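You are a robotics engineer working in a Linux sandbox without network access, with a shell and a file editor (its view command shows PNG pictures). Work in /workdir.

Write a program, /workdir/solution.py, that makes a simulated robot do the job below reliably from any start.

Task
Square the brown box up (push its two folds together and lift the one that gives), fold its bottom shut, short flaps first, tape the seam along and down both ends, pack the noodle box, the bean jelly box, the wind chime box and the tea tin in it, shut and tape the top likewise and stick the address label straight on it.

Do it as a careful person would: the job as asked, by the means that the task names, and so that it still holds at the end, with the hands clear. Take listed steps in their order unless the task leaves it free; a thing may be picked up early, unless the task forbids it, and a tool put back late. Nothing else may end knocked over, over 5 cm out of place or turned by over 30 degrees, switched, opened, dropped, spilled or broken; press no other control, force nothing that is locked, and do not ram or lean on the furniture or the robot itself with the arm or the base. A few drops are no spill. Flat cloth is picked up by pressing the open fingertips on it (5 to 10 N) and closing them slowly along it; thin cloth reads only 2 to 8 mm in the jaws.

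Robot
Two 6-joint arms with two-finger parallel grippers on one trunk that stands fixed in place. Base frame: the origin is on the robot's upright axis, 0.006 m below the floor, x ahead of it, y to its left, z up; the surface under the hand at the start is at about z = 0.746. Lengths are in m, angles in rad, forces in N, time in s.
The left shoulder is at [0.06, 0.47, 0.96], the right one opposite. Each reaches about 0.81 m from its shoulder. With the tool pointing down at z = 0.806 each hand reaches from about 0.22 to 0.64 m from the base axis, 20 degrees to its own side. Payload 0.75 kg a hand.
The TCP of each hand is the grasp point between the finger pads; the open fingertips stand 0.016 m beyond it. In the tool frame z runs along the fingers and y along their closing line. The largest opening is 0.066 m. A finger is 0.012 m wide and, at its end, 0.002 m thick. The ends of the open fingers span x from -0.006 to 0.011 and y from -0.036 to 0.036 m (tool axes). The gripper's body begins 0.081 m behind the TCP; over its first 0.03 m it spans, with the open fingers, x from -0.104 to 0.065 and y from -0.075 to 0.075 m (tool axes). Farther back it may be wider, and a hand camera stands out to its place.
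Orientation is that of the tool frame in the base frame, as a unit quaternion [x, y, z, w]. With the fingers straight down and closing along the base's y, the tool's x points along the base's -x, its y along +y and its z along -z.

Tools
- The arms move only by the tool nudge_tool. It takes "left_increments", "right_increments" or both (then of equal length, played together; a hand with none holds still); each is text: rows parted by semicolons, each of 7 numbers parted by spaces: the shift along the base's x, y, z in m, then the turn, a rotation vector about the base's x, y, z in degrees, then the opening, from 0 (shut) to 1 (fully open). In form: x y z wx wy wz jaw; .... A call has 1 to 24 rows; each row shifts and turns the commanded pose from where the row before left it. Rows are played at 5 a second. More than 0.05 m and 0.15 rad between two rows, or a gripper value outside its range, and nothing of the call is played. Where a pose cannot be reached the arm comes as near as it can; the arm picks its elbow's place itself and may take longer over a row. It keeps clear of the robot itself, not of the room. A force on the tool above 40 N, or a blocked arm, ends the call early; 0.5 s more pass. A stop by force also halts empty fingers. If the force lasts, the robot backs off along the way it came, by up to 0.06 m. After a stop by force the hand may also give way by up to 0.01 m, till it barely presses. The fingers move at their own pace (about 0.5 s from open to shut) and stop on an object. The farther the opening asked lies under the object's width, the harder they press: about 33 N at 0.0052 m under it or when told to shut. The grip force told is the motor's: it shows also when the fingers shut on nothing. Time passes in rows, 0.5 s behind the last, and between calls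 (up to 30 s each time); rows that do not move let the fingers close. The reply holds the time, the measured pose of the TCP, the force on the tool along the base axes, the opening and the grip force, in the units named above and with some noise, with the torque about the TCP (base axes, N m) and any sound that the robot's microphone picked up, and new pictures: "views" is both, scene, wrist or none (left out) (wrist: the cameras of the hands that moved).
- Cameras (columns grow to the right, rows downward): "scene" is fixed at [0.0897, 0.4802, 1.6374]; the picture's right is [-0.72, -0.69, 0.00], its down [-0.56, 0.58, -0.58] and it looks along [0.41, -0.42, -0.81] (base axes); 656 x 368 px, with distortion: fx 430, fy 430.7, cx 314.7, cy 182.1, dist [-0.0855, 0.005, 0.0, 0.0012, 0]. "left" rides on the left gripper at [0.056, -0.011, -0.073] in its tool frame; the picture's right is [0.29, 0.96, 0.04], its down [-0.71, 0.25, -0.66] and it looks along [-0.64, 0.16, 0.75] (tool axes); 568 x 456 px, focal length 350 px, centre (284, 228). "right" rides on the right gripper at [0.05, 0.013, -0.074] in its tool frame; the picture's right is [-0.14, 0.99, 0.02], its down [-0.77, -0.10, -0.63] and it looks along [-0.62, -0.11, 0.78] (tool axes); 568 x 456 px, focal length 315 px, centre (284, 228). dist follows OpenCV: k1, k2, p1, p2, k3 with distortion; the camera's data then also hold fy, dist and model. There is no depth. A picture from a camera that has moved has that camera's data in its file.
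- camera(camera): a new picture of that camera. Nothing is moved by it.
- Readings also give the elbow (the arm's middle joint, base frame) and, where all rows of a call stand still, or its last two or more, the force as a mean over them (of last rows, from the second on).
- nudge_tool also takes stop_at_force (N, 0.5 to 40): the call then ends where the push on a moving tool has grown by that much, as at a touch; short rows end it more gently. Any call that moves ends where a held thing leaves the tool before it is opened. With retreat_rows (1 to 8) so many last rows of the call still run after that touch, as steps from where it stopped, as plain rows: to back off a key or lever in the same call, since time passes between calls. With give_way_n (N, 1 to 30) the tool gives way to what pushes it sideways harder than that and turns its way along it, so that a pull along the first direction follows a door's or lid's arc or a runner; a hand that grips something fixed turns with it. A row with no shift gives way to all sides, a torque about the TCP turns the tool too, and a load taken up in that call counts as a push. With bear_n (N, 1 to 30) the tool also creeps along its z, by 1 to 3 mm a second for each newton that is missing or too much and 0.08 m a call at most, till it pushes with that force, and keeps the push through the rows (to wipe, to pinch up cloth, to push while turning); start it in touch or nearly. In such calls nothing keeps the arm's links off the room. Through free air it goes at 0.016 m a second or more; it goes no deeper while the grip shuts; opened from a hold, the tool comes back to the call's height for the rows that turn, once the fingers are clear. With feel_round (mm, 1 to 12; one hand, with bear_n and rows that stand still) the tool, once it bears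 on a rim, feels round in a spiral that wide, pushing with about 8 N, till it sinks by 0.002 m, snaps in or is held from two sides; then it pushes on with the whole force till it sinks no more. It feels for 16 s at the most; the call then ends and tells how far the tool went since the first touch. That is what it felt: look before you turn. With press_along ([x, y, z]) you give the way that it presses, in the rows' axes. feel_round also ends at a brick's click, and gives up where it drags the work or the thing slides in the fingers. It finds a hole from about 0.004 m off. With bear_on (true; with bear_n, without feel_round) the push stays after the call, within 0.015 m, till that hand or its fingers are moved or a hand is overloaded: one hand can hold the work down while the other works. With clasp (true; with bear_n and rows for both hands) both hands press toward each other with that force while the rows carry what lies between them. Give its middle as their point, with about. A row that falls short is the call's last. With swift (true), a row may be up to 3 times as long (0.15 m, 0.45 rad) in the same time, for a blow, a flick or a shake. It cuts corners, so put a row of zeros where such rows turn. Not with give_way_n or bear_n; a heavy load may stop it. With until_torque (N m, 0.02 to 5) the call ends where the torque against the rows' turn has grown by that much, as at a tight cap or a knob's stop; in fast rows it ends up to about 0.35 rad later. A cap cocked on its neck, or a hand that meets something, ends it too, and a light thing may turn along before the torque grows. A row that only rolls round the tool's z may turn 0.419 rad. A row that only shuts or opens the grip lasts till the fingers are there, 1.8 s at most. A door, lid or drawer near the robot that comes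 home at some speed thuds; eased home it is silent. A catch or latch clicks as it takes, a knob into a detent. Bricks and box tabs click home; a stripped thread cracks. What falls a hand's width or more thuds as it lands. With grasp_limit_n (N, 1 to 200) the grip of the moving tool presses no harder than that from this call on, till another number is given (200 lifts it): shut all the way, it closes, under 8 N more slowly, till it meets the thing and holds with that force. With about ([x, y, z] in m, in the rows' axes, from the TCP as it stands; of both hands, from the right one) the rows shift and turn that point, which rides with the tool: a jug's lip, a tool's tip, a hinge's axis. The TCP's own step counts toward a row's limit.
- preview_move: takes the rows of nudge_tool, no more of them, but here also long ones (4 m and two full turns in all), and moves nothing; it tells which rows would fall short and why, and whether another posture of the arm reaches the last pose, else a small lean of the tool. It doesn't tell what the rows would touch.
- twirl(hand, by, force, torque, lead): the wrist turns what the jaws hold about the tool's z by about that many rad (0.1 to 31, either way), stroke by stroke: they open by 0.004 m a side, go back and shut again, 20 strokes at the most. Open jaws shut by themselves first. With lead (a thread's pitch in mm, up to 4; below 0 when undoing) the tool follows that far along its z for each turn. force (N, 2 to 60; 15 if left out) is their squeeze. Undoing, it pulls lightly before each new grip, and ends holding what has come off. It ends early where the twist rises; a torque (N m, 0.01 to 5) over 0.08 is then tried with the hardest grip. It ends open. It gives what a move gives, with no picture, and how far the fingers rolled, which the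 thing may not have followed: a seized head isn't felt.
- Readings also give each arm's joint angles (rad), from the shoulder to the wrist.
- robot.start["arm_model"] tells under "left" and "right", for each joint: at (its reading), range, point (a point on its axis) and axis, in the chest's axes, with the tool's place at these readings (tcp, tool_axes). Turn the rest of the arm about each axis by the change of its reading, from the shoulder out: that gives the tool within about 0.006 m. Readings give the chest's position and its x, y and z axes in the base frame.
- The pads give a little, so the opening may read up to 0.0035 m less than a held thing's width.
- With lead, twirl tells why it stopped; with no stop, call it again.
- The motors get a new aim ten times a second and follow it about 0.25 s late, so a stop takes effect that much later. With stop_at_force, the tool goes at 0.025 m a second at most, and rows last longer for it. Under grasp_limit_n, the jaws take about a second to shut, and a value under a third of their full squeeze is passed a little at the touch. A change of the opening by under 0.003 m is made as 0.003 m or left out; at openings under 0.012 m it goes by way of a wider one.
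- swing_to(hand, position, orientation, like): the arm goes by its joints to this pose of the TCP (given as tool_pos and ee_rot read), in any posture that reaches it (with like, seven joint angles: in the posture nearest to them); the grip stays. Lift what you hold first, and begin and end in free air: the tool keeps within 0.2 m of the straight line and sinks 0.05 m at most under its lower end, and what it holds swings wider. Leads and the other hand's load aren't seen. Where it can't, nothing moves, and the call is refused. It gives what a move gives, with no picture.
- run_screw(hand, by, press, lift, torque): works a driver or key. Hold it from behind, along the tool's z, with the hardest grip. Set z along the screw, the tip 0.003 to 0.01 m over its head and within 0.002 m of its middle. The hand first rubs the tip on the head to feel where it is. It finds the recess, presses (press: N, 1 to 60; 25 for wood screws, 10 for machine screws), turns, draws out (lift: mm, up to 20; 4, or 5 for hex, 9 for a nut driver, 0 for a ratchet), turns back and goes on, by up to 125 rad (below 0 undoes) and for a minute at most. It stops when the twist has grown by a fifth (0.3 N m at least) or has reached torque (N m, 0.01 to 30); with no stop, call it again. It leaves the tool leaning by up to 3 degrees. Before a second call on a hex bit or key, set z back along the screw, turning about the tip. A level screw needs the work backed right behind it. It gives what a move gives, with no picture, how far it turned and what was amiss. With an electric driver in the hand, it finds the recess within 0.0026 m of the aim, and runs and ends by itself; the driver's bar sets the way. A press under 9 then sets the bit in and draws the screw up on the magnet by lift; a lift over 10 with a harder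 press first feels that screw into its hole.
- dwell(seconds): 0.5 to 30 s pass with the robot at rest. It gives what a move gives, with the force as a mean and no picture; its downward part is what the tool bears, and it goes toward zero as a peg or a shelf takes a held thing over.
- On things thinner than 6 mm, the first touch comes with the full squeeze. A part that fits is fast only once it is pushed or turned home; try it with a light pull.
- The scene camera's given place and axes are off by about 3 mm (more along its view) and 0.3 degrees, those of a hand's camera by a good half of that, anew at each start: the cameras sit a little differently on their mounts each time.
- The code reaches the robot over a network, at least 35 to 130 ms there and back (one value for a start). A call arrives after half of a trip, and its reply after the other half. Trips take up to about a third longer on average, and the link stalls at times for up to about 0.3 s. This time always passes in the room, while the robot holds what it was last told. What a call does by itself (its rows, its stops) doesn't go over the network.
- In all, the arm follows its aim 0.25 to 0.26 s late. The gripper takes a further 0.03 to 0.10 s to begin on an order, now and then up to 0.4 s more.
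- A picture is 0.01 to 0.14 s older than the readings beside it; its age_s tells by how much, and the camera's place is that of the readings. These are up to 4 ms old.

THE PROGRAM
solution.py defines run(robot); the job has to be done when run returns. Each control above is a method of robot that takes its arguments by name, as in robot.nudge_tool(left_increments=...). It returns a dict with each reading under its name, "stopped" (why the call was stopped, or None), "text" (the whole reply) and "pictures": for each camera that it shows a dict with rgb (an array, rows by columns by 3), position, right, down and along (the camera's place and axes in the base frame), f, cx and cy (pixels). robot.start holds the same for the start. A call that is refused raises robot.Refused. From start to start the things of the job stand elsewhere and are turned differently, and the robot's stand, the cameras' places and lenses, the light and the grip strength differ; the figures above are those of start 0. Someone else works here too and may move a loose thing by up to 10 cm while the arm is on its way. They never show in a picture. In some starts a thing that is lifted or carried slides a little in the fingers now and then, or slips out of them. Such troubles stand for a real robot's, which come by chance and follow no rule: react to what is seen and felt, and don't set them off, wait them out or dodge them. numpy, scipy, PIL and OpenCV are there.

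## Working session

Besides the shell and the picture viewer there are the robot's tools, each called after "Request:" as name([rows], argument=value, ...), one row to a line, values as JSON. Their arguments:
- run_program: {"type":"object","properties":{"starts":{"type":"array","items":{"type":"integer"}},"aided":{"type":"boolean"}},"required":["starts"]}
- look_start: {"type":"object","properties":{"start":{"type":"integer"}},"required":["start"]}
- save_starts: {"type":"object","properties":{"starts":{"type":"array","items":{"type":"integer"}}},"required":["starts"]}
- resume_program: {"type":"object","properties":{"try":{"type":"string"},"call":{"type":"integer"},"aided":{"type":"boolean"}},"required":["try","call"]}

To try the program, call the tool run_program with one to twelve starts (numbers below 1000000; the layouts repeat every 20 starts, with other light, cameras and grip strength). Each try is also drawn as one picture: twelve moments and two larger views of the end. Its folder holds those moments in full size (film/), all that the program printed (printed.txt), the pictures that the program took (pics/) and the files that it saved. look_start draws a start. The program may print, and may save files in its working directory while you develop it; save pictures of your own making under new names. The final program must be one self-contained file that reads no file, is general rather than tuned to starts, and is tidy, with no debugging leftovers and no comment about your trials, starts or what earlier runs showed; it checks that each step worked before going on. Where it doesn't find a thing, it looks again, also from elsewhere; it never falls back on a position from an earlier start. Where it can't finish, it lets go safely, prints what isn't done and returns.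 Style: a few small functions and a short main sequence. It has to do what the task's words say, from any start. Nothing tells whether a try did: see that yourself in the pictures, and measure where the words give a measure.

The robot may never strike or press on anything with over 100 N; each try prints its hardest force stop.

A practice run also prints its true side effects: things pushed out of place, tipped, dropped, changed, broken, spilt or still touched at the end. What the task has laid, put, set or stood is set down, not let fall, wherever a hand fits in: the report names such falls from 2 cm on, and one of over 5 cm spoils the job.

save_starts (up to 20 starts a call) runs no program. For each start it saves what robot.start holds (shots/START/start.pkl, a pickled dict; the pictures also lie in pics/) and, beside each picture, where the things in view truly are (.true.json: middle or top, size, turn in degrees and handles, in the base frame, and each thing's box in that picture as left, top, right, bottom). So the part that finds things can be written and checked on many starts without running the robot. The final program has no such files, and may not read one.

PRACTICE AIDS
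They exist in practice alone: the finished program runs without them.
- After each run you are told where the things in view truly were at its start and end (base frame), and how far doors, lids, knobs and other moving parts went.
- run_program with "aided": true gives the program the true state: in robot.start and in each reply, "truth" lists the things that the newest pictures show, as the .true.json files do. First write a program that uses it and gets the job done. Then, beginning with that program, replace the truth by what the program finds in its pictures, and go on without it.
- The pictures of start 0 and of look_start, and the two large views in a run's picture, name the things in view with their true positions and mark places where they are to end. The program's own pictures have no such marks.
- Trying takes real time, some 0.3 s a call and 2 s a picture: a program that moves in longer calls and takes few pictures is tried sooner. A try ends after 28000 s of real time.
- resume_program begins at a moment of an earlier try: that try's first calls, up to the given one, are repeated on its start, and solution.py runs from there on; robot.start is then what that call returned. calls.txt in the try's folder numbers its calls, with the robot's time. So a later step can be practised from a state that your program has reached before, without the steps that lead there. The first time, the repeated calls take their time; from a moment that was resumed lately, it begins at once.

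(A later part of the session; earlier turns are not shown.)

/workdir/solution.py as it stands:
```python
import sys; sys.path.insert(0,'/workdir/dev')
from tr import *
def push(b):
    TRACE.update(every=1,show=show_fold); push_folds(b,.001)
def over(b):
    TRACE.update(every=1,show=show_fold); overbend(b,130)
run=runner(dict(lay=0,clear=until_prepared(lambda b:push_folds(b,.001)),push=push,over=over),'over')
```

```bash
cd /workdir && cp dev/main_runner.py solution.py && cat solution.py && wc -l src/*.py && cat dev/lab.py
```

```text
import sys; sys.path.insert(0,'/workdir/dev')
from tr import *
steps=dict(survey=Bench.survey,lay=lay_out_goods,square=square_up,stand=lambda b:roll_box(b,on_work_spot(b,ACROSS)),short=fold_short_flaps,turn=lambda b:take_by_flaps(b,{b.right:3},on_work_spot(b,ASLANT)),
 long=fold_long_flaps,see=tape_seam,flip=flip,spread=spread_flaps,noodles=lambda b:again(b,pack,NOODLES),jelly=lambda b:again(b,pack,JELLY),chime=lambda b:again(b,pack,CHIME),tin=lambda b:again(b,pack,TIN),
 top=shut_top,tape2=tape_seam,label=stick_label)
#TRACE.update(every=4)
run=runner(steps,'label')
  165 src/a_geom.py
  371 src/b_arm.py
  268 src/c_view.py
  134 src/d_things.py
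  218 src/e_bench.py
  164 src/f_hands.py
  371 src/g_box.py
  161 src/h_tape.py
   81 src/i_label.py
 1933 total
"""Development helpers: loads src/*.py into this namespace, logs, truth."""
import glob, pickle, sys, traceback
for _f in sorted(glob.glob('/workdir/src/*.py')):
    exec(compile(open(_f).read(), _f, 'exec'))
np.set_printoptions(precision=3, suppress=True, linewidth=200)
_log = None; DRY = False
def log(*a):
    global _log
    if _log is None: _log = open('log.txt', 'a')
    print(*a, file=_log, flush=True)
STD = ('clock','left_','right_','chest','left joints','right joints')
class Spy:
    """Counts calls and logs anything unusual in replies."""
    def __init__(s, robot, n=0): s._r = robot; s.n = n; s.start = robot.start; s.Refused = robot.Refused; s.truth = {}
    def __getattr__(s, name):
        def call(**kw):
            s.n += 1
            r = getattr(s._r, name)(**kw)
            extra = [l for l in r['text'].split('\n') if not l.startswith(STD+('stops so far',)) and l != 'taken']
            if 'left_torque' in r: print(s.n,r['clock'],*[v for a in('left','right') for k in('_joint angles','_contact_force','_torque') for v in r[a+k]],file=open('readings.txt','a'))
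            if extra: log('  #', s.n, *extra)
            if r['pictures'] and 'truth' in r: s.fresh = {t['name']: t for t in r['truth']}; s.truth.update(s.fresh)
            return r
        return call
def box_state(spy, cams=('scene',)):
    T = {}
    for c in cams: spy.camera(camera=c); T.update(spy.fresh)
    s = ' '.join(''.join(w[0] for w in n.split()[2:]) + '=%.0f' % t['now'] for n, t in sorted(T.items(), key=lambda k: k[0].split()[::-1]) if 'now' in t)
    b = T.get('brown box'); i = T.get('brown box inside')
    return f"[{spy.n}] {s} | " + (f"{b['centre']} {b['yaw']} {b['tilt']}" if b else '') + (f" in {i['top']} {i['yaw']}" if i else '')
def err(arm): return ((arm.at - arm.aim)[:3, 3] * 1000).round(1)
def ortho(v, T, xr, yr, res=0.0004, grid=0.02):
    """Picture resampled on the xy plane of pose T, x to the right and y up, with a grid."""
    xs = np.arange(*xr, res); ys = np.arange(*yr, res)[::-1]
    G = np.stack([*np.meshgrid(xs, ys), np.zeros((len(ys), len(xs)))], -1)
    im = np.nan_to_num(v.sample(v.project(apply(T, G)))).astype(np.uint8)[..., ::-1].copy()
    if grid:
        o = im.copy()
        for g in np.arange(np.ceil(xr[0]/grid), xr[1]/grid) * grid:
            c = int((g - xr[0]) / res); cv2.line(o, (c, 0), (c, len(ys)), (0, 255, 0) if abs(g) > 1e-6 else (0, 0, 255))
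        for g in np.arange(np.ceil(yr[0]/grid), yr[1]/grid) * grid:
            r = int((ys[0] - g) / res); cv2.line(o, (0, r), (len(xs), r), (0, 255, 0) if abs(g) > 1e-6 else (0, 0, 255))
        im = cv2.addWeighted(im, 0.7, o, 0.3, 0)
        for g in np.arange(np.ceil(xr[0]/grid), xr[1]/grid) * grid: cv2.putText(im, '%d' % round(g*1000), (int((g - xr[0]) / res) + 1, 10), 0, 0.35, (0, 0, 255))
        for g in np.arange(np.ceil(yr[0]/grid), yr[1]/grid) * grid: cv2.putText(im, '%d' % round(g*1000), (1, int((ys[0] - g) / res) - 1), 0, 0.35, (0, 0, 255))
    return im
import os
KINDS={k.name:k for k in (NOODLES,JELLY,CHIME,TIN,GUN,LABEL)}
class _P(pickle.Pickler):
    def persistent_id(s,o): return o.name if isinstance(o,Kind) else 'robot' if isinstance(o,Spy) else None
def unpickle(f,spy=None):
    u=pickle.Unpickler(open(f,'rb')); u.persistent_load=lambda n:KINDS.get(n,spy); return u.load()
def dump(o,f): _P(open(f,'wb')).dump(o)
def save(b, name):
    """Checkpoint: resume with resume_program(try, call=n)."""
    spy = b.robot; r = b.call('dwell',seconds=0.5)
    print(name, os.path.basename(os.getcwd()), spy.n, key(r), file=open('/workdir/ckpt/index.txt', 'a'))
    dump((b, spy.n, spy.truth, name), '/workdir/ckpt/%s.pkl' % key(r))
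    log('CKPT', name, os.path.basename(os.getcwd()), spy.n, 't=%.0f'%r['clock'])
def key(r): return '%.1f_%.4f_%.4f_%.4f' % (r['clock'], sum(r['left_tool_pos']), sum(r['right_tool_pos']), sum(r['left_joint angles'])+sum(r['right_joint angles']))
def load(robot):
    k = vec(*map(float, key(robot.start).split('_')))
    f = min(glob.glob('/workdir/ckpt/*.pkl'), key=lambda f: norm((vec(*map(float, os.path.basename(f)[:-4].split('_'))) - k) * (0.0001, 1, 1, .3)))
    spy=Spy(robot); b, spy.n, spy.truth, name = unpickle(f,spy)
    if norm(k-vec(*map(float, os.path.basename(f)[:-4].split('_'))))>.01: log('loaded', f, key(robot.start))
    for a in b.arms: a.read(robot.start)
    return b, name
def guard(f):
    def run(robot):
        try: f(robot)
        except Exception as e: log('FAIL',repr(e)[:200],'>'.join(f'{x.name}:{x.lineno}' for x in traceback.extract_tb(e.__traceback__) if '/src/' in x.filename or not isinstance(e,Trouble)))
    return run
def thing(spy,name):
    t=spy.truth.get(name,{}); return {k:t[k] for k in ('centre','yaw','tilt','handles','size') if k in t}
ROLLER0=vec(.1415,-.0505,.029)
def true_gun_in_hand(spy,R):
    """tool pose in the gun frame"""
    spy.camera(camera='right'); t=spy.truth['red tape gun']; c,h=apply(inv(R.at),[t['centre'],t['handles'][0]])
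    x=unit((c-h)*(1,0,1)); T=pose((c[0],0.017,c[2]),np.column_stack([x,Y,np.cross(x,Y)]))@shift(0,0,-.029)
    return inv(T)
def true_flat(spy,name,cam='scene'):
    spy.camera(camera=cam); t=spy.truth[name]; return level(*t['centre'][:2],t['foot_top_z'][0],t['yaw'])
def true_box(spy,cams=('scene',)):
    """frame: x left->right wall, y front->back, z toward the bottom flaps; returns T, a"""
    T={}
    for c in dict.fromkeys(cams+('left','right')):
        if c in cams or sum('brown box' in n for n in T)<5: spy.camera(camera=c); T.update(spy.fresh)
    if sum('brown box' in n for n in T)<3: return BASE,np.nan
    walls={k:T['brown box %s wall'%k] for k in ('left','right','back') if 'brown box %s wall'%k in T}
    a=np.mean([180-w['now'] if k=='back' else w['now'] for k,w in walls.items()]) if walls else 90
    s=vec(cos(a),sin(a),0); n=vec(sin(a),-cos(a),0)
    mid={'front':-.08*s-.002*Y,'back':.08*s+.002*Y,'left':-.115*X-.002*n,'right':.115*X+.002*n}
    P=[(mid['front'],T['brown box']['centre'])] if 'brown box' in T else []
    P+=[(mid[k],w['centre']) for k,w in walls.items()]
    for k in mid:
        for e,sg in (('bottom',1),('top',-1)):
            f=T.get(f'brown box {k} {e} flap')
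            if f: P.append((mid[k]+sg*Z*(.0505 if k in('front','back') else .0465),f['pivot']))
    A,Bm=np.array(P).transpose(1,0,2); Rm=Rotation.align_vectors(Bm-Bm.mean(0),A-A.mean(0))[0].as_matrix()
    return pose(Bm.mean(0)-Rm@A.mean(0),Rm),a
def ptxt(T): return f"{T[:3,3].round(3)} yaw {yaw_of(T):.1f} up {T[2,:3].round(2)}"
```

```bash
cd /workdir && cat src/a_geom.py src/b_arm.py
```

```text
"""Makes up a shipping box with two arms, packs it, tapes it shut and labels it.

Poses are 4 x 4 matrices in the robot's base frame. Lengths are in m, joint angles in rad and
all other angles in degrees.
"""
import itertools
import re
from collections import namedtuple
from contextlib import suppress
from functools import cached_property, lru_cache, partial

import cv2
import numpy as np
from scipy.optimize import differential_evolution, least_squares
from scipy.sparse.csgraph import dijkstra
from scipy.spatial.transform import Rotation


class Trouble(Exception):
    """A step did not work."""


class OutOfReach(Trouble):
    """An arm fell short of a pose."""


class Blocked(Trouble):
    """An arm was stopped on its way."""


class Missed(Trouble):
    """A thing was not where the hand went for it, or did not stay in the fingers."""


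# ---------------------------------------------------------------- geometry

X, Y, Z = np.eye(3)
BASE = np.eye(4)
CUBE = np.array(list(itertools.product((-0.5, 0.5), repeat=3)))
DRUM = np.array([(np.cos(a) / 2, np.sin(a) / 2, z) for z in (-0.5, 0.5) for a in np.arange(24) * np.pi / 12])


def vec(*values):
    return np.array(values, float)


def norm(v):
    return float(np.linalg.norm(v))


def unit(v):
    return np.asarray(v, float) / norm(v)


def sin(degrees):
    return np.sin(np.radians(degrees))


def cos(degrees):
    return np.cos(np.radians(degrees))


def wrap(degrees, period=360):
    return (degrees + period / 2) % period - period / 2


def rot(rotation_vector):
    return cv2.Rodrigues(np.asarray(rotation_vector, float))[0]


def rotvec(T):
    return Rotation.from_matrix(T[:3, :3]).as_rotvec()


def pose(p, R=BASE[:3, :3]):
    T = np.eye(4)
    T[:3, :3], T[:3, 3] = R, p
    return T


def shift(*p):
    return pose(np.ravel(p))


def turn(axis, degrees):
    return pose(0, rot(axis * np.radians(degrees)))


def level(x, y, z, yaw):
    """The pose of a thing that lies level."""
    return shift(x, y, z) @ turn(Z, yaw)


def yaw_of(T):
    return float(np.degrees(np.arctan2(T[1, 0], T[0, 0])))


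def inv(T):
    return pose(-T[:3, :3].T @ T[:3, 3], T[:3, :3].T)


def apply(T, points):
    return np.asarray(points, float) @ T[:3, :3].T + T[:3, 3]


def pointing(p, z, y):
    """The pose at p with its z axis along z and its y axis as near to y as can be."""
    z = unit(z)
    x = unit(np.cross(y, z))
    return pose(p, np.column_stack([x, np.cross(z, x), z]))


def blend(A, B, t):
    return pose(A[:3, 3] * (1 - t) + B[:3, 3] * t, rot(rotvec(B @ inv(A)) * t) @ A[:3, :3])


def apart(A, B):
    """Distance and angle (rad) between two poses."""
    return vec(norm(A[:3, 3] - B[:3, 3]), np.arccos(np.clip((np.sum(A[:3, :3] * B[:3, :3]) - 1) / 2, -1, 1)))


class Block(namedtuple("Block", "T size shape", defaults=[CUBE])):
    """A cuboid or a cylinder, centred on its pose."""

    @property
    def corners(self):
        return apply(self.T, self.shape * self.size)

    @property
    def skin(self):
        return skin(self.corners) if len(self.shape) == len(CUBE) else self.corners

    def moved(self, T):
        return self._replace(T=T @ self.T)

    def gaps(self, points):
        """How far outside each of the points lies."""
        local = np.abs((points - self.T[:3, 3]) @ self.T[:3, :3]).T
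        if len(self.shape) > len(CUBE):
            local[0], local[1] = np.hypot(local[0], local[1]), 0
        x, y, z = local - self.size[:, None] / 2
        return (np.sqrt(np.maximum(x, 0) ** 2 + np.maximum(y, 0) ** 2 + np.maximum(z, 0) ** 2)
                + np.minimum(np.maximum(np.maximum(x, y), z), 0))


def span(T, low, high, shape=CUBE):
    """The block between two opposite corners that are given in the frame T."""
    return Block(T @ shift(np.add(low, high) / 2), np.abs(np.subtract(high, low)), shape)


def skin(corners, spacing=0.012):
    """Points all over the faces of a body with eight corners."""
    counts = [int(norm(corners[k] - corners[0]) / spacing) + 2 for k in (4, 2, 1)]
    grid = np.array(list(itertools.product(*(np.linspace(-1, 1, n) for n in counts))))
    grid = grid[np.abs(grid).max(1) > 0.999]
    return np.prod(0.5 + grid[:, None] * CUBE, axis=2) @ corners


def clearance(points, blocks, enough=0.03):
    """The least gap between the points and the blocks; a gap over `enough` counts as that."""
    middle = points.mean(0, keepdims=True)
    reach = np.sqrt(np.square(points - middle).sum(1).max()) + enough
    return min([enough] + [block.gaps(points).min() for block in blocks if block.gaps(middle) < reach])


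# ---------------------------------------------------------------- arms

UPPER_ARM, FOREARM, HAND, CRANK = 0.3059, 0.300, 0.200, 0.1965
JOINT_LOW = vec(-1.0, -1.78, 0.06, -3.0, -1.8, -3.0)
JOINT_HIGH = vec(2.0, 1.19, 3.05, 3.0, 2.15, 3.0)
FRICTION = vec(0.0026, 0.009, 0.007, 0.002, 0.004, 0.003)  # how far a joint trails its command
LOAD_FRICTION = vec(0, 0.44, 0, 0, 0, 0)  # and how much more, as a share of its sag
STIFFNESS = vec(110, 230, 700, 85, 140, 16)  # N m / rad
LEVER = vec(0.5, 0.5, 0.4, 0.2, 0.22, 0.12)  # about how far a joint moves the hand, m / rad
PARKED = vec(-0.1, -0.4, 1.8, 0, 1.6, 0)
OPEN = 0.066
TIP = shift(0.003, 0, 0.016)  # midway between the fingertips, in the tool frame

Plan = namedtuple("Plan", "cost q way opening choice")


def tip_at(T, p, z, y):
    """The tool pose with the fingertips at p, the fingers along z and closing along y, all in the frame T."""
    return T @ pointing(p, z, y) @ inv(TIP)


def finger_parts(opening):
    """The corners of the two fingers in the tool frame."""
    sections = [((-0.002, 0.008), (0.0, 0.002), 0.016), ((-0.03, 0.03), (0.005, 0.031), -0.054),
                ((-0.03, 0.03), (0.0, 0.031), -0.072)]
    return [np.array([(xs[i], side * (opening / 2 + ys[j]), z) for i in (0, 1) for j in (0, 1) for xs, ys, z in ends])
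            for side in (-1, 1) for ends in zip(sections, sections[1:])]


PALM = [span(BASE, low, high).corners for low, high in (
    ((-0.02, -0.075, -0.096), (0.02, 0.075, -0.072)), ((-0.035, -0.04, -0.2), (0.035, 0.04, -0.096)),
    ((0.02, -0.03, -0.11), (0.068, 0.03, -0.067)), ((-0.117, -0.027, -0.145), (-0.035, 0.027, -0.092)))]


@lru_cache(maxsize=None)
def hand_skin(opening):
    return np.vstack([skin(part, 0.011) for part in finger_parts(opening)] + [skin(part, 0.016) for part in PALM])


class Arm:
    """Kinematics and state of one arm. Joint angles are the true ones unless named otherwise."""

    def __init__(self, name, start):
        self.name = name
        self.sign = -1.0 if name == "left" else 1.0
        self.shoulder = np.add(start["chest position"], start["arm_model"][name]["point"][1])
        tool = pose(start[name + "_tool_pos"], Rotation.from_quat(start[name + "_ee_rot"]).as_matrix())
        self.camera = inv(tool) @ camera_pose(start["pictures"][name])
        self.mount_error = BASE
        self.offset = np.zeros(6)  # true joint angles less their readings
        self.opening, self.busy = OPEN, False  # it is busy while it holds the box down
        self.carry()
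        self.read(start)
        self.lose_track()

    def read(self, reply):
        self.reading = np.delete(reply[self.name + "_joint angles"], 2)
        self.width, self.squeeze = reply[self.name + "_gripper_width"], reply[self.name + "_grasp_force"]

    def lose_track(self):
        """Guess the commanded pose from the readings, till the next swing sets it anew."""
        self.lost = True
        self.trim = np.zeros(6)  # lasting difference between reading and command
        self.lead = np.zeros(6)  # how far the command runs ahead to overcome friction
        self.wanted = self.reading
        self.command = self.step_to(self.q)

    def carry(self, thing=None):
        """Note what the hand holds, given in the tool frame."""
        self.held, self.cargo, self.weight = (thing, thing.blocks(), thing.kind.weight) if thing else (None, [], 0.0)
        self.cargo_skin = [block.skin for block in self.cargo]

    @property
    def q(self):
        return self.reading + self.offset

    @property
    def goal(self):
        return self.wanted + self.offset

    @property
    def at(self):
        """Where the tool is."""
        return self.fk(self.q)

    @property
    def aim(self):
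        """Where the tool was last sent."""
        return self.fk(self.goal)

    def links(self, q):
        """Elbow, wrist and tool pose."""
        base = rot(Z * self.sign * q[0])
        elbow = self.shoulder + base @ vec(np.sin(q[1] + CRANK), 0, np.cos(q[1] + CRANK)) * UPPER_ARM
        fore = base @ rot(Y * (q[1] + q[2]))
        wrist = elbow + fore[:, 2] * FOREARM
        R = fore @ rot(Z * self.sign * q[3]) @ rot(Y * q[4]) @ rot(Z * self.sign * q[5])
        return elbow, wrist, pose(wrist + R[:, 2] * HAND, R)

    def fk(self, q):
        return self.links(q)[2]

    def postures(self, T):
        """All joint angles that put the tool at T."""
        w = T[:3, 3] - T[:3, 2] * HAND - self.shoulder
        d = norm(w)
        if not 0.19 < d < UPPER_ARM + FOREARM - 0.006:
            return []
        yaw, lean = np.arctan2(w[1], w[0]), np.arctan2(np.hypot(w[0], w[1]), w[2])
        upper = lean - np.arccos((UPPER_ARM ** 2 + d * d - FOREARM ** 2) / (2 * UPPER_ARM * d)) - CRANK
        fore = lean + np.arccos((FOREARM ** 2 + d * d - UPPER_ARM ** 2) / (2 * FOREARM * d))
        M = (rot(Z * yaw) @ rot(Y * fore)).T @ T[:3, :3]
        both = [vec(self.sign * yaw, upper, fore - upper, self.sign * np.arctan2(k * M[1, 2], k * M[0, 2]),
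                    k * np.arccos(np.clip(M[2, 2], -1, 1)), self.sign * np.arctan2(k * M[2, 1], -k * M[2, 0]))
                for k in (1, -1)]
        return [q for q in both if np.all((JOINT_LOW < q - self.offset) & (q - self.offset < JOINT_HIGH))]

    def ik(self, T, near):
        found = self.postures(T)
        if not found:
            raise Trouble(f"the {self.name} hand cannot reach {T[:3, 3].round(3)}")
        return min(found, key=lambda q: np.abs(q - near).sum())

    def strain(self, q):
        """How awkward a posture is: stretched, near a straight wrist, near a stop or with the elbow out. 1 is the most to use."""
        stretch = norm(self.links(q)[1] - self.shoulder) + 0.009 * self.weight
        to_stop = np.minimum(q - self.offset - JOINT_LOW, JOINT_HIGH - q + self.offset).min()
        elbow_out = -np.sin(q[1]) * np.sin(q[0]) * (self.sign < 0)
        return max((stretch - 0.5) / 0.075, (0.45 - abs(q[4] - self.offset[4])) / 0.25, (0.3 - to_stop) / 0.27, elbow_out / 0.2,
                   -q[1] / 0.7, 0)

    def give(self, q, force, point):
        """How far the joints give under a force at a point of the tool frame."""
        elbow, wrist, T = self.links(q)
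        across = rot(Z * self.sign * q[0]) @ Y
        axes = [Z * self.sign, across, across, unit(wrist - elbow) * self.sign,
                T[:3, :3] @ rot(-Z * self.sign * q[5]) @ Y, T[:3, 2] * self.sign]
        levers = apply(T, point) - [self.shoulder, self.shoulder, elbow, wrist, wrist, wrist]
        return np.sum(np.cross(levers, force) * axes, axis=1) / STIFFNESS

    def pressing(self, T, force, point=TIP[:3, 3]):
        """The pose to aim at so that the tool, held up at T, presses with that force, or as hard as the force limit allows."""
        outward = abs(force @ unit(T[:3, 3] - self.shoulder))  # this way the joints' friction counts toward the limit
        force = force / max((norm(force) + 0.7 * outward) / 33, 1)
        return next((self.fk(q + self.give(q, force, point)) for q in self.postures(T)), T)

    def sag(self, q):
        """How far the joints give under the weight of the arm and its cargo."""
        elbow, wrist, T = self.links(q)
        out = rot(Z * self.sign * q[0]) @ X
        hand, fore = T[:3, 3] - wrist, unit(wrist - elbow)
        pitch_axis = T[:3, :3] @ rot(-Z * self.sign * q[5]) @ Y
        a, b, c = (elbow - self.shoulder) @ out, (wrist - elbow) @ out, hand @ out
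        own = vec(0, 0.065 * a + 0.012 * b + 0.016 * c + 0.0065, 0.008 * (b + c) + 0.0036,
                  -0.04 * self.sign * np.cross(fore, hand)[2], -0.017 * np.cross(pitch_axis, hand)[2], 0)
        return own + (self.give(q, -self.weight * Z, self.cargo[0].T[:3, 3]) if self.weight else 0)

    def step_to(self, q):
        """Make q the goal and return the command that brings the arm there."""
        sag = self.sag(q)
        friction = FRICTION + LOAD_FRICTION * sag
        self.lead = np.clip(self.lead + 4 * (q - self.goal), -friction, friction)
        self.wanted = q - self.offset
        return self.fk(self.wanted + self.lead - sag - self.trim)

    def hand_points(self, T, opening):
        """Points on the hand and its cargo."""
        return apply(T, np.vstack([hand_skin(round(opening, 3))] + self.cargo_skin))

    def limbs(self, q):
        """Upper arm and forearm as blocks."""
        elbow, wrist, _ = self.links(q)
        across = rot(Z * self.sign * q[0]) @ Y
        return [Block(pointing((a + b) / 2, b - a, across), vec(thick, 0.09, 0.35))
                for a, b, thick in ((self.shoulder, elbow, 0.13), (elbow, wrist, 0.07))]

    def blocks(self, q):
        """The whole arm as an obstacle."""
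        T = self.fk(q)
        hand = [span(T, part.min(0), part.max(0)) for part in finger_parts(self.opening) + PALM]
        return hand + self.limbs(q) + [block.moved(T) for block in self.cargo]

    def choose(self, way_of, blocks, touched=(), breaks=(), **ranges):
        """The best of the ways way_of(**choice), for all choices from the ranges; early values are preferred.

        A way is a list of tool poses, with free travel at its breaks; one of the ranges is the opening. Only the ends of the fingers may come
        near the touched blocks. A cost over 1 tells that the way is too tight or too far off.
        """
        best = Plan(np.inf, None, [self.aim], self.opening, None)
        for ranks in sorted(itertools.product(*(range(len(values)) for values in ranges.values())), key=sum):
            if 0.02 * sum(ranks) > best.cost:
                break
            choice = {name: values[k] for (name, values), k in zip(ranges.items(), ranks)}
            way, points = way_of(**choice), hand_skin(round(choice["opening"], 3))
            efforts = [self.effort(part) for part in np.split(np.array(way), breaks)]
            cost, q = max(effort for effort, _ in efforts) + 0.02 * sum(ranks), efforts[0][1]
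            tight = 0.0
            for T in way:
                if cost + tight < best.cost:
                    room = min(clearance(self.hand_points(T, choice["opening"]), blocks),
                               clearance(apply(T, points[points[:, 2] < -0.03]), touched))
                    tight = max(tight, max(1.2 - room / 0.012, 0) ** 2)
            if cost + tight < best.cost:
                best = Plan(cost + tight, q, way, choice["opening"], choice)
        return best

    def follow(self, way, q):
        """The postures along a way that is begun in the posture q."""
        return list(itertools.accumulate(way[1:], lambda near, T: self.ik(T, near), initial=q))

    def effort(self, way):
        """How hard it is on the arm to follow a way, and the posture to begin it in."""
        options = [(np.inf, None)]
        for q in self.postures(way[0]):
            try:
                path = self.follow(way, q)
            except Trouble:
                continue
            flips = any(np.abs(b - a)[3:].max() > 1.2 + 1.5 * apart(A, B)[1]
                        for a, b, A, B in zip(path, path[1:], way, way[1:]))
            if not flips:
                options.append((0.7 * max(map(self.strain, path)) ** 3 + 0.08 * norm((q - self.goal) * LEVER), q))
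        return min(options, key=lambda option: option[0])

    def exits(self, q):
        """Postures by which the hand may get from q out into free air."""
        T = self.fk(q)
        out = unit((T[:3, 3] - self.shoulder) * (1, 1, 0))
        steps = [up * (Z - out * up) + aside * np.cross(Z, out) - back * T[:3, 2]
                 for back, aside, up in itertools.product((0, 0.05), (0, 0.05, -0.05), (0, 0.06, 0.14, 0.24))]
        near = [self.ik(shift(step) @ T, q) for step in steps[1:] if self.postures(shift(step) @ T)]
        high = [vec(pan, *lift, *q[3:]) for pan in (q[0], 0.15, 0.5) for lift in ((-0.1, 1.6), (-0.1, 1.2))]
        return [k for k in near + high if self.strain(k) <= max(1, self.strain(q))]

    def route(self, q, blocks):
        """The shortest chain of joint moves from the present goal to q that keeps clear of the blocks."""
        def room(k):
            forearm = self.limbs(k)[1].corners
            return min(clearance(self.hand_points(self.fk(k), max(self.opening, self.width)), blocks),
                       clearance(np.vstack(np.linspace(forearm[::2], forearm[1::2], 8)), blocks) + 0.01)

        def free(k):
            return room(k) > min(0.02, *(gap - 0.003 + 0.06 * norm((k - end) * LEVER) for end, gap in ends))

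        @lru_cache(maxsize=None)
        def barred(a, b):
            between = np.linspace(nodes[a], nodes[b], int(lengths[a, b] / 0.014) + 2)
            return not all(map(free, np.random.default_rng(0).permutation(between)))

        ends = [(k, room(k)) for k in (self.goal, q)]
        nodes = np.array([self.goal, q, *filter(free, self.exits(self.goal) + self.exits(q))])
        lengths = np.linalg.norm((nodes - nodes[:, None]) * LEVER, axis=2) + 0.01
        while (onward := dijkstra(lengths, indices=1, return_predecessors=True)[1])[0] >= 0:
            chain = [0]
            while chain[-1] != 1 and not barred(chain[-1], onward[chain[-1]]):
                chain.append(onward[chain[-1]])
            if chain[-1] == 1:
                return nodes[chain]
            lengths[onward[chain[-1]], chain[-1]] = np.inf
        raise Trouble(f"there is no clear way for the {self.name} arm")


def row_text(A, B, opening):
    return " ".join(f"{v:.6f}" for v in (*(B - A)[:3, 3], *np.degrees(rotvec(B @ inv(A))), min(opening / OPEN, 1)))


class Motion:
    """Moves both arms."""

    def __init__(self, robot):
        self.robot, self.heard = robot, []
        self.left, self.right = self.arms = Arm("left", robot.start), Arm("right", robot.start)

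    def other(self, arm):
        return self.right if arm is self.left else self.left

    def call(self, control, arms=(), **arguments):
        """Use one of the robot's controls, which moves the given arms."""
        try:
            reply = getattr(self.robot, control)(**arguments)
        except self.robot.Refused as refusal:
            raise Trouble(f"the robot refused a move: {refusal}")
        for arm in self.arms:
            arm.read(reply)
        self.heard += re.findall(r"\w+", "".join(re.findall(r"heard:(.*)", reply["text"])))
        if reply["stopped"] or "out of reach" in reply["text"] and "grasp_limit_n" not in arguments:
            for arm in arms:
                arm.lose_track()
            kind = Missed if "left the tool" in reply["text"] else OutOfReach if "out of reach" in reply["text"] else Blocked
            raise kind(f"a move was cut short: {reply['stopped'] or 'out of reach'}")
        return reply

    def wait(self, seconds):
        self.call("dwell", seconds=seconds)

    def swing(self, arm, q):
        """Go to q through free air; this also makes the commanded pose known."""
        arm.command, arm.lost = arm.step_to(q), False
        self.call("swing_to", [arm], hand=arm.name, position=arm.command[:3, 3].tolist(),
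                  orientation=Rotation.from_matrix(arm.command[:3, :3]).as_quat().tolist(),
                  like=np.insert(q - arm.offset, 2, 0).tolist())

    def play(self, paths, **options):
        """Follow joint paths, one for each arm that moves; the shorter path waits at its end."""
        rows = {arm: [] for arm in paths}
        for arm, path in paths.items():
            if arm.lost:
                self.swing(arm, path[0])
        for k in range(max(map(len, paths.values()))):
            targets = {arm: arm.step_to(path[min(k, len(path) - 1)]) for arm, path in paths.items()}
            parts = max(int(max(apart(arm.command, T) / (0.048, 0.145))) + 1 for arm, T in targets.items())
            for arm, T in targets.items():
                way = [blend(arm.command, T, part / parts) for part in range(parts + 1)]
                rows[arm] += [row_text(A, B, arm.opening) for A, B in zip(way, way[1:])]
                arm.command = T
        count = len(next(iter(rows.values())))
        for chunk in np.array_split(np.arange(count), (count + 23) // 24):
            texts = {arm.name + "_increments": ";".join(rows[arm][k] for k in chunk) for arm in paths}
            self.call("nudge_tool", paths, **texts, **options)

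    def move(self, ways, speed=0.1):
        """Go along straight lines through the given poses, the arms keeping in step."""
        paths = {arm: [arm.goal] for arm in ways}
        for targets in zip(*ways.values()):
            legs = {arm: (arm.fk(paths[arm][-1]), T) for arm, T in zip(ways, targets)}
            parts = max(int(max(apart(*leg) / (speed / 5, min(speed * 1.4, 0.13)))) + 1 for leg in legs.values())
            for (arm, leg), k in itertools.product(legs.items(), range(parts)):
                paths[arm].append(arm.ik(blend(*leg, (k + 1) / parts), paths[arm][-1]))
                if np.abs(paths[arm][-1] - paths[arm][-2]).max() > 0.7:
                    raise Trouble(f"the {arm.name} wrist would flip")
        self.play({arm: path[1:] for arm, path in paths.items()})

    def go(self, arm, *way, speed=0.1):
        self.move({arm: way}, speed)

    def travel(self, arm, q, blocks):
        """Go to the posture q by a clear route."""
        blocks = blocks + self.other(arm).blocks(self.other(arm).q)
        arm.trim = arm.trim / 2
        for last_try in (False, False, True):
            chain = arm.route(q, blocks)
            pace = np.maximum(LEVER / (0.025 if arm.cargo else 0.045), 1 / 0.16)
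            path = [k for a, b in zip(chain, chain[1:]) for k in np.linspace(a, b, int(norm((b - a) * pace)) + 2)[1:]]
            try:
                return self.play({arm: path})
            except Blocked:
                reached = np.argmin([norm((k - arm.q) * LEVER) for k in path])
                self.swing(arm, path[max(reached - 2, 0)])
                raise
            except OutOfReach:
                if last_try:
                    raise

    def settle(self, *arms):
        """In free air, take out what is left between goal and reading."""
        for _ in range(3):
            off = [arm for arm in arms if max(apart(arm.at, arm.aim) / (0.0025, 0.02)) > 1]
            if not off:
                return
            for arm in off:
                error = arm.q - arm.goal
                arm.trim = np.clip(arm.trim + 0.6 * error, -0.04, 0.04)
                arm.lead = arm.lead - 4 * error
            self.play({arm: [arm.goal] for arm in off})

    def grip(self, arms, opening, force=200):
        for arm in arms:
            arm.opening = opening
        self.play({arm: [arm.goal] * 2 for arm in arms}, grasp_limit_n=force)
```

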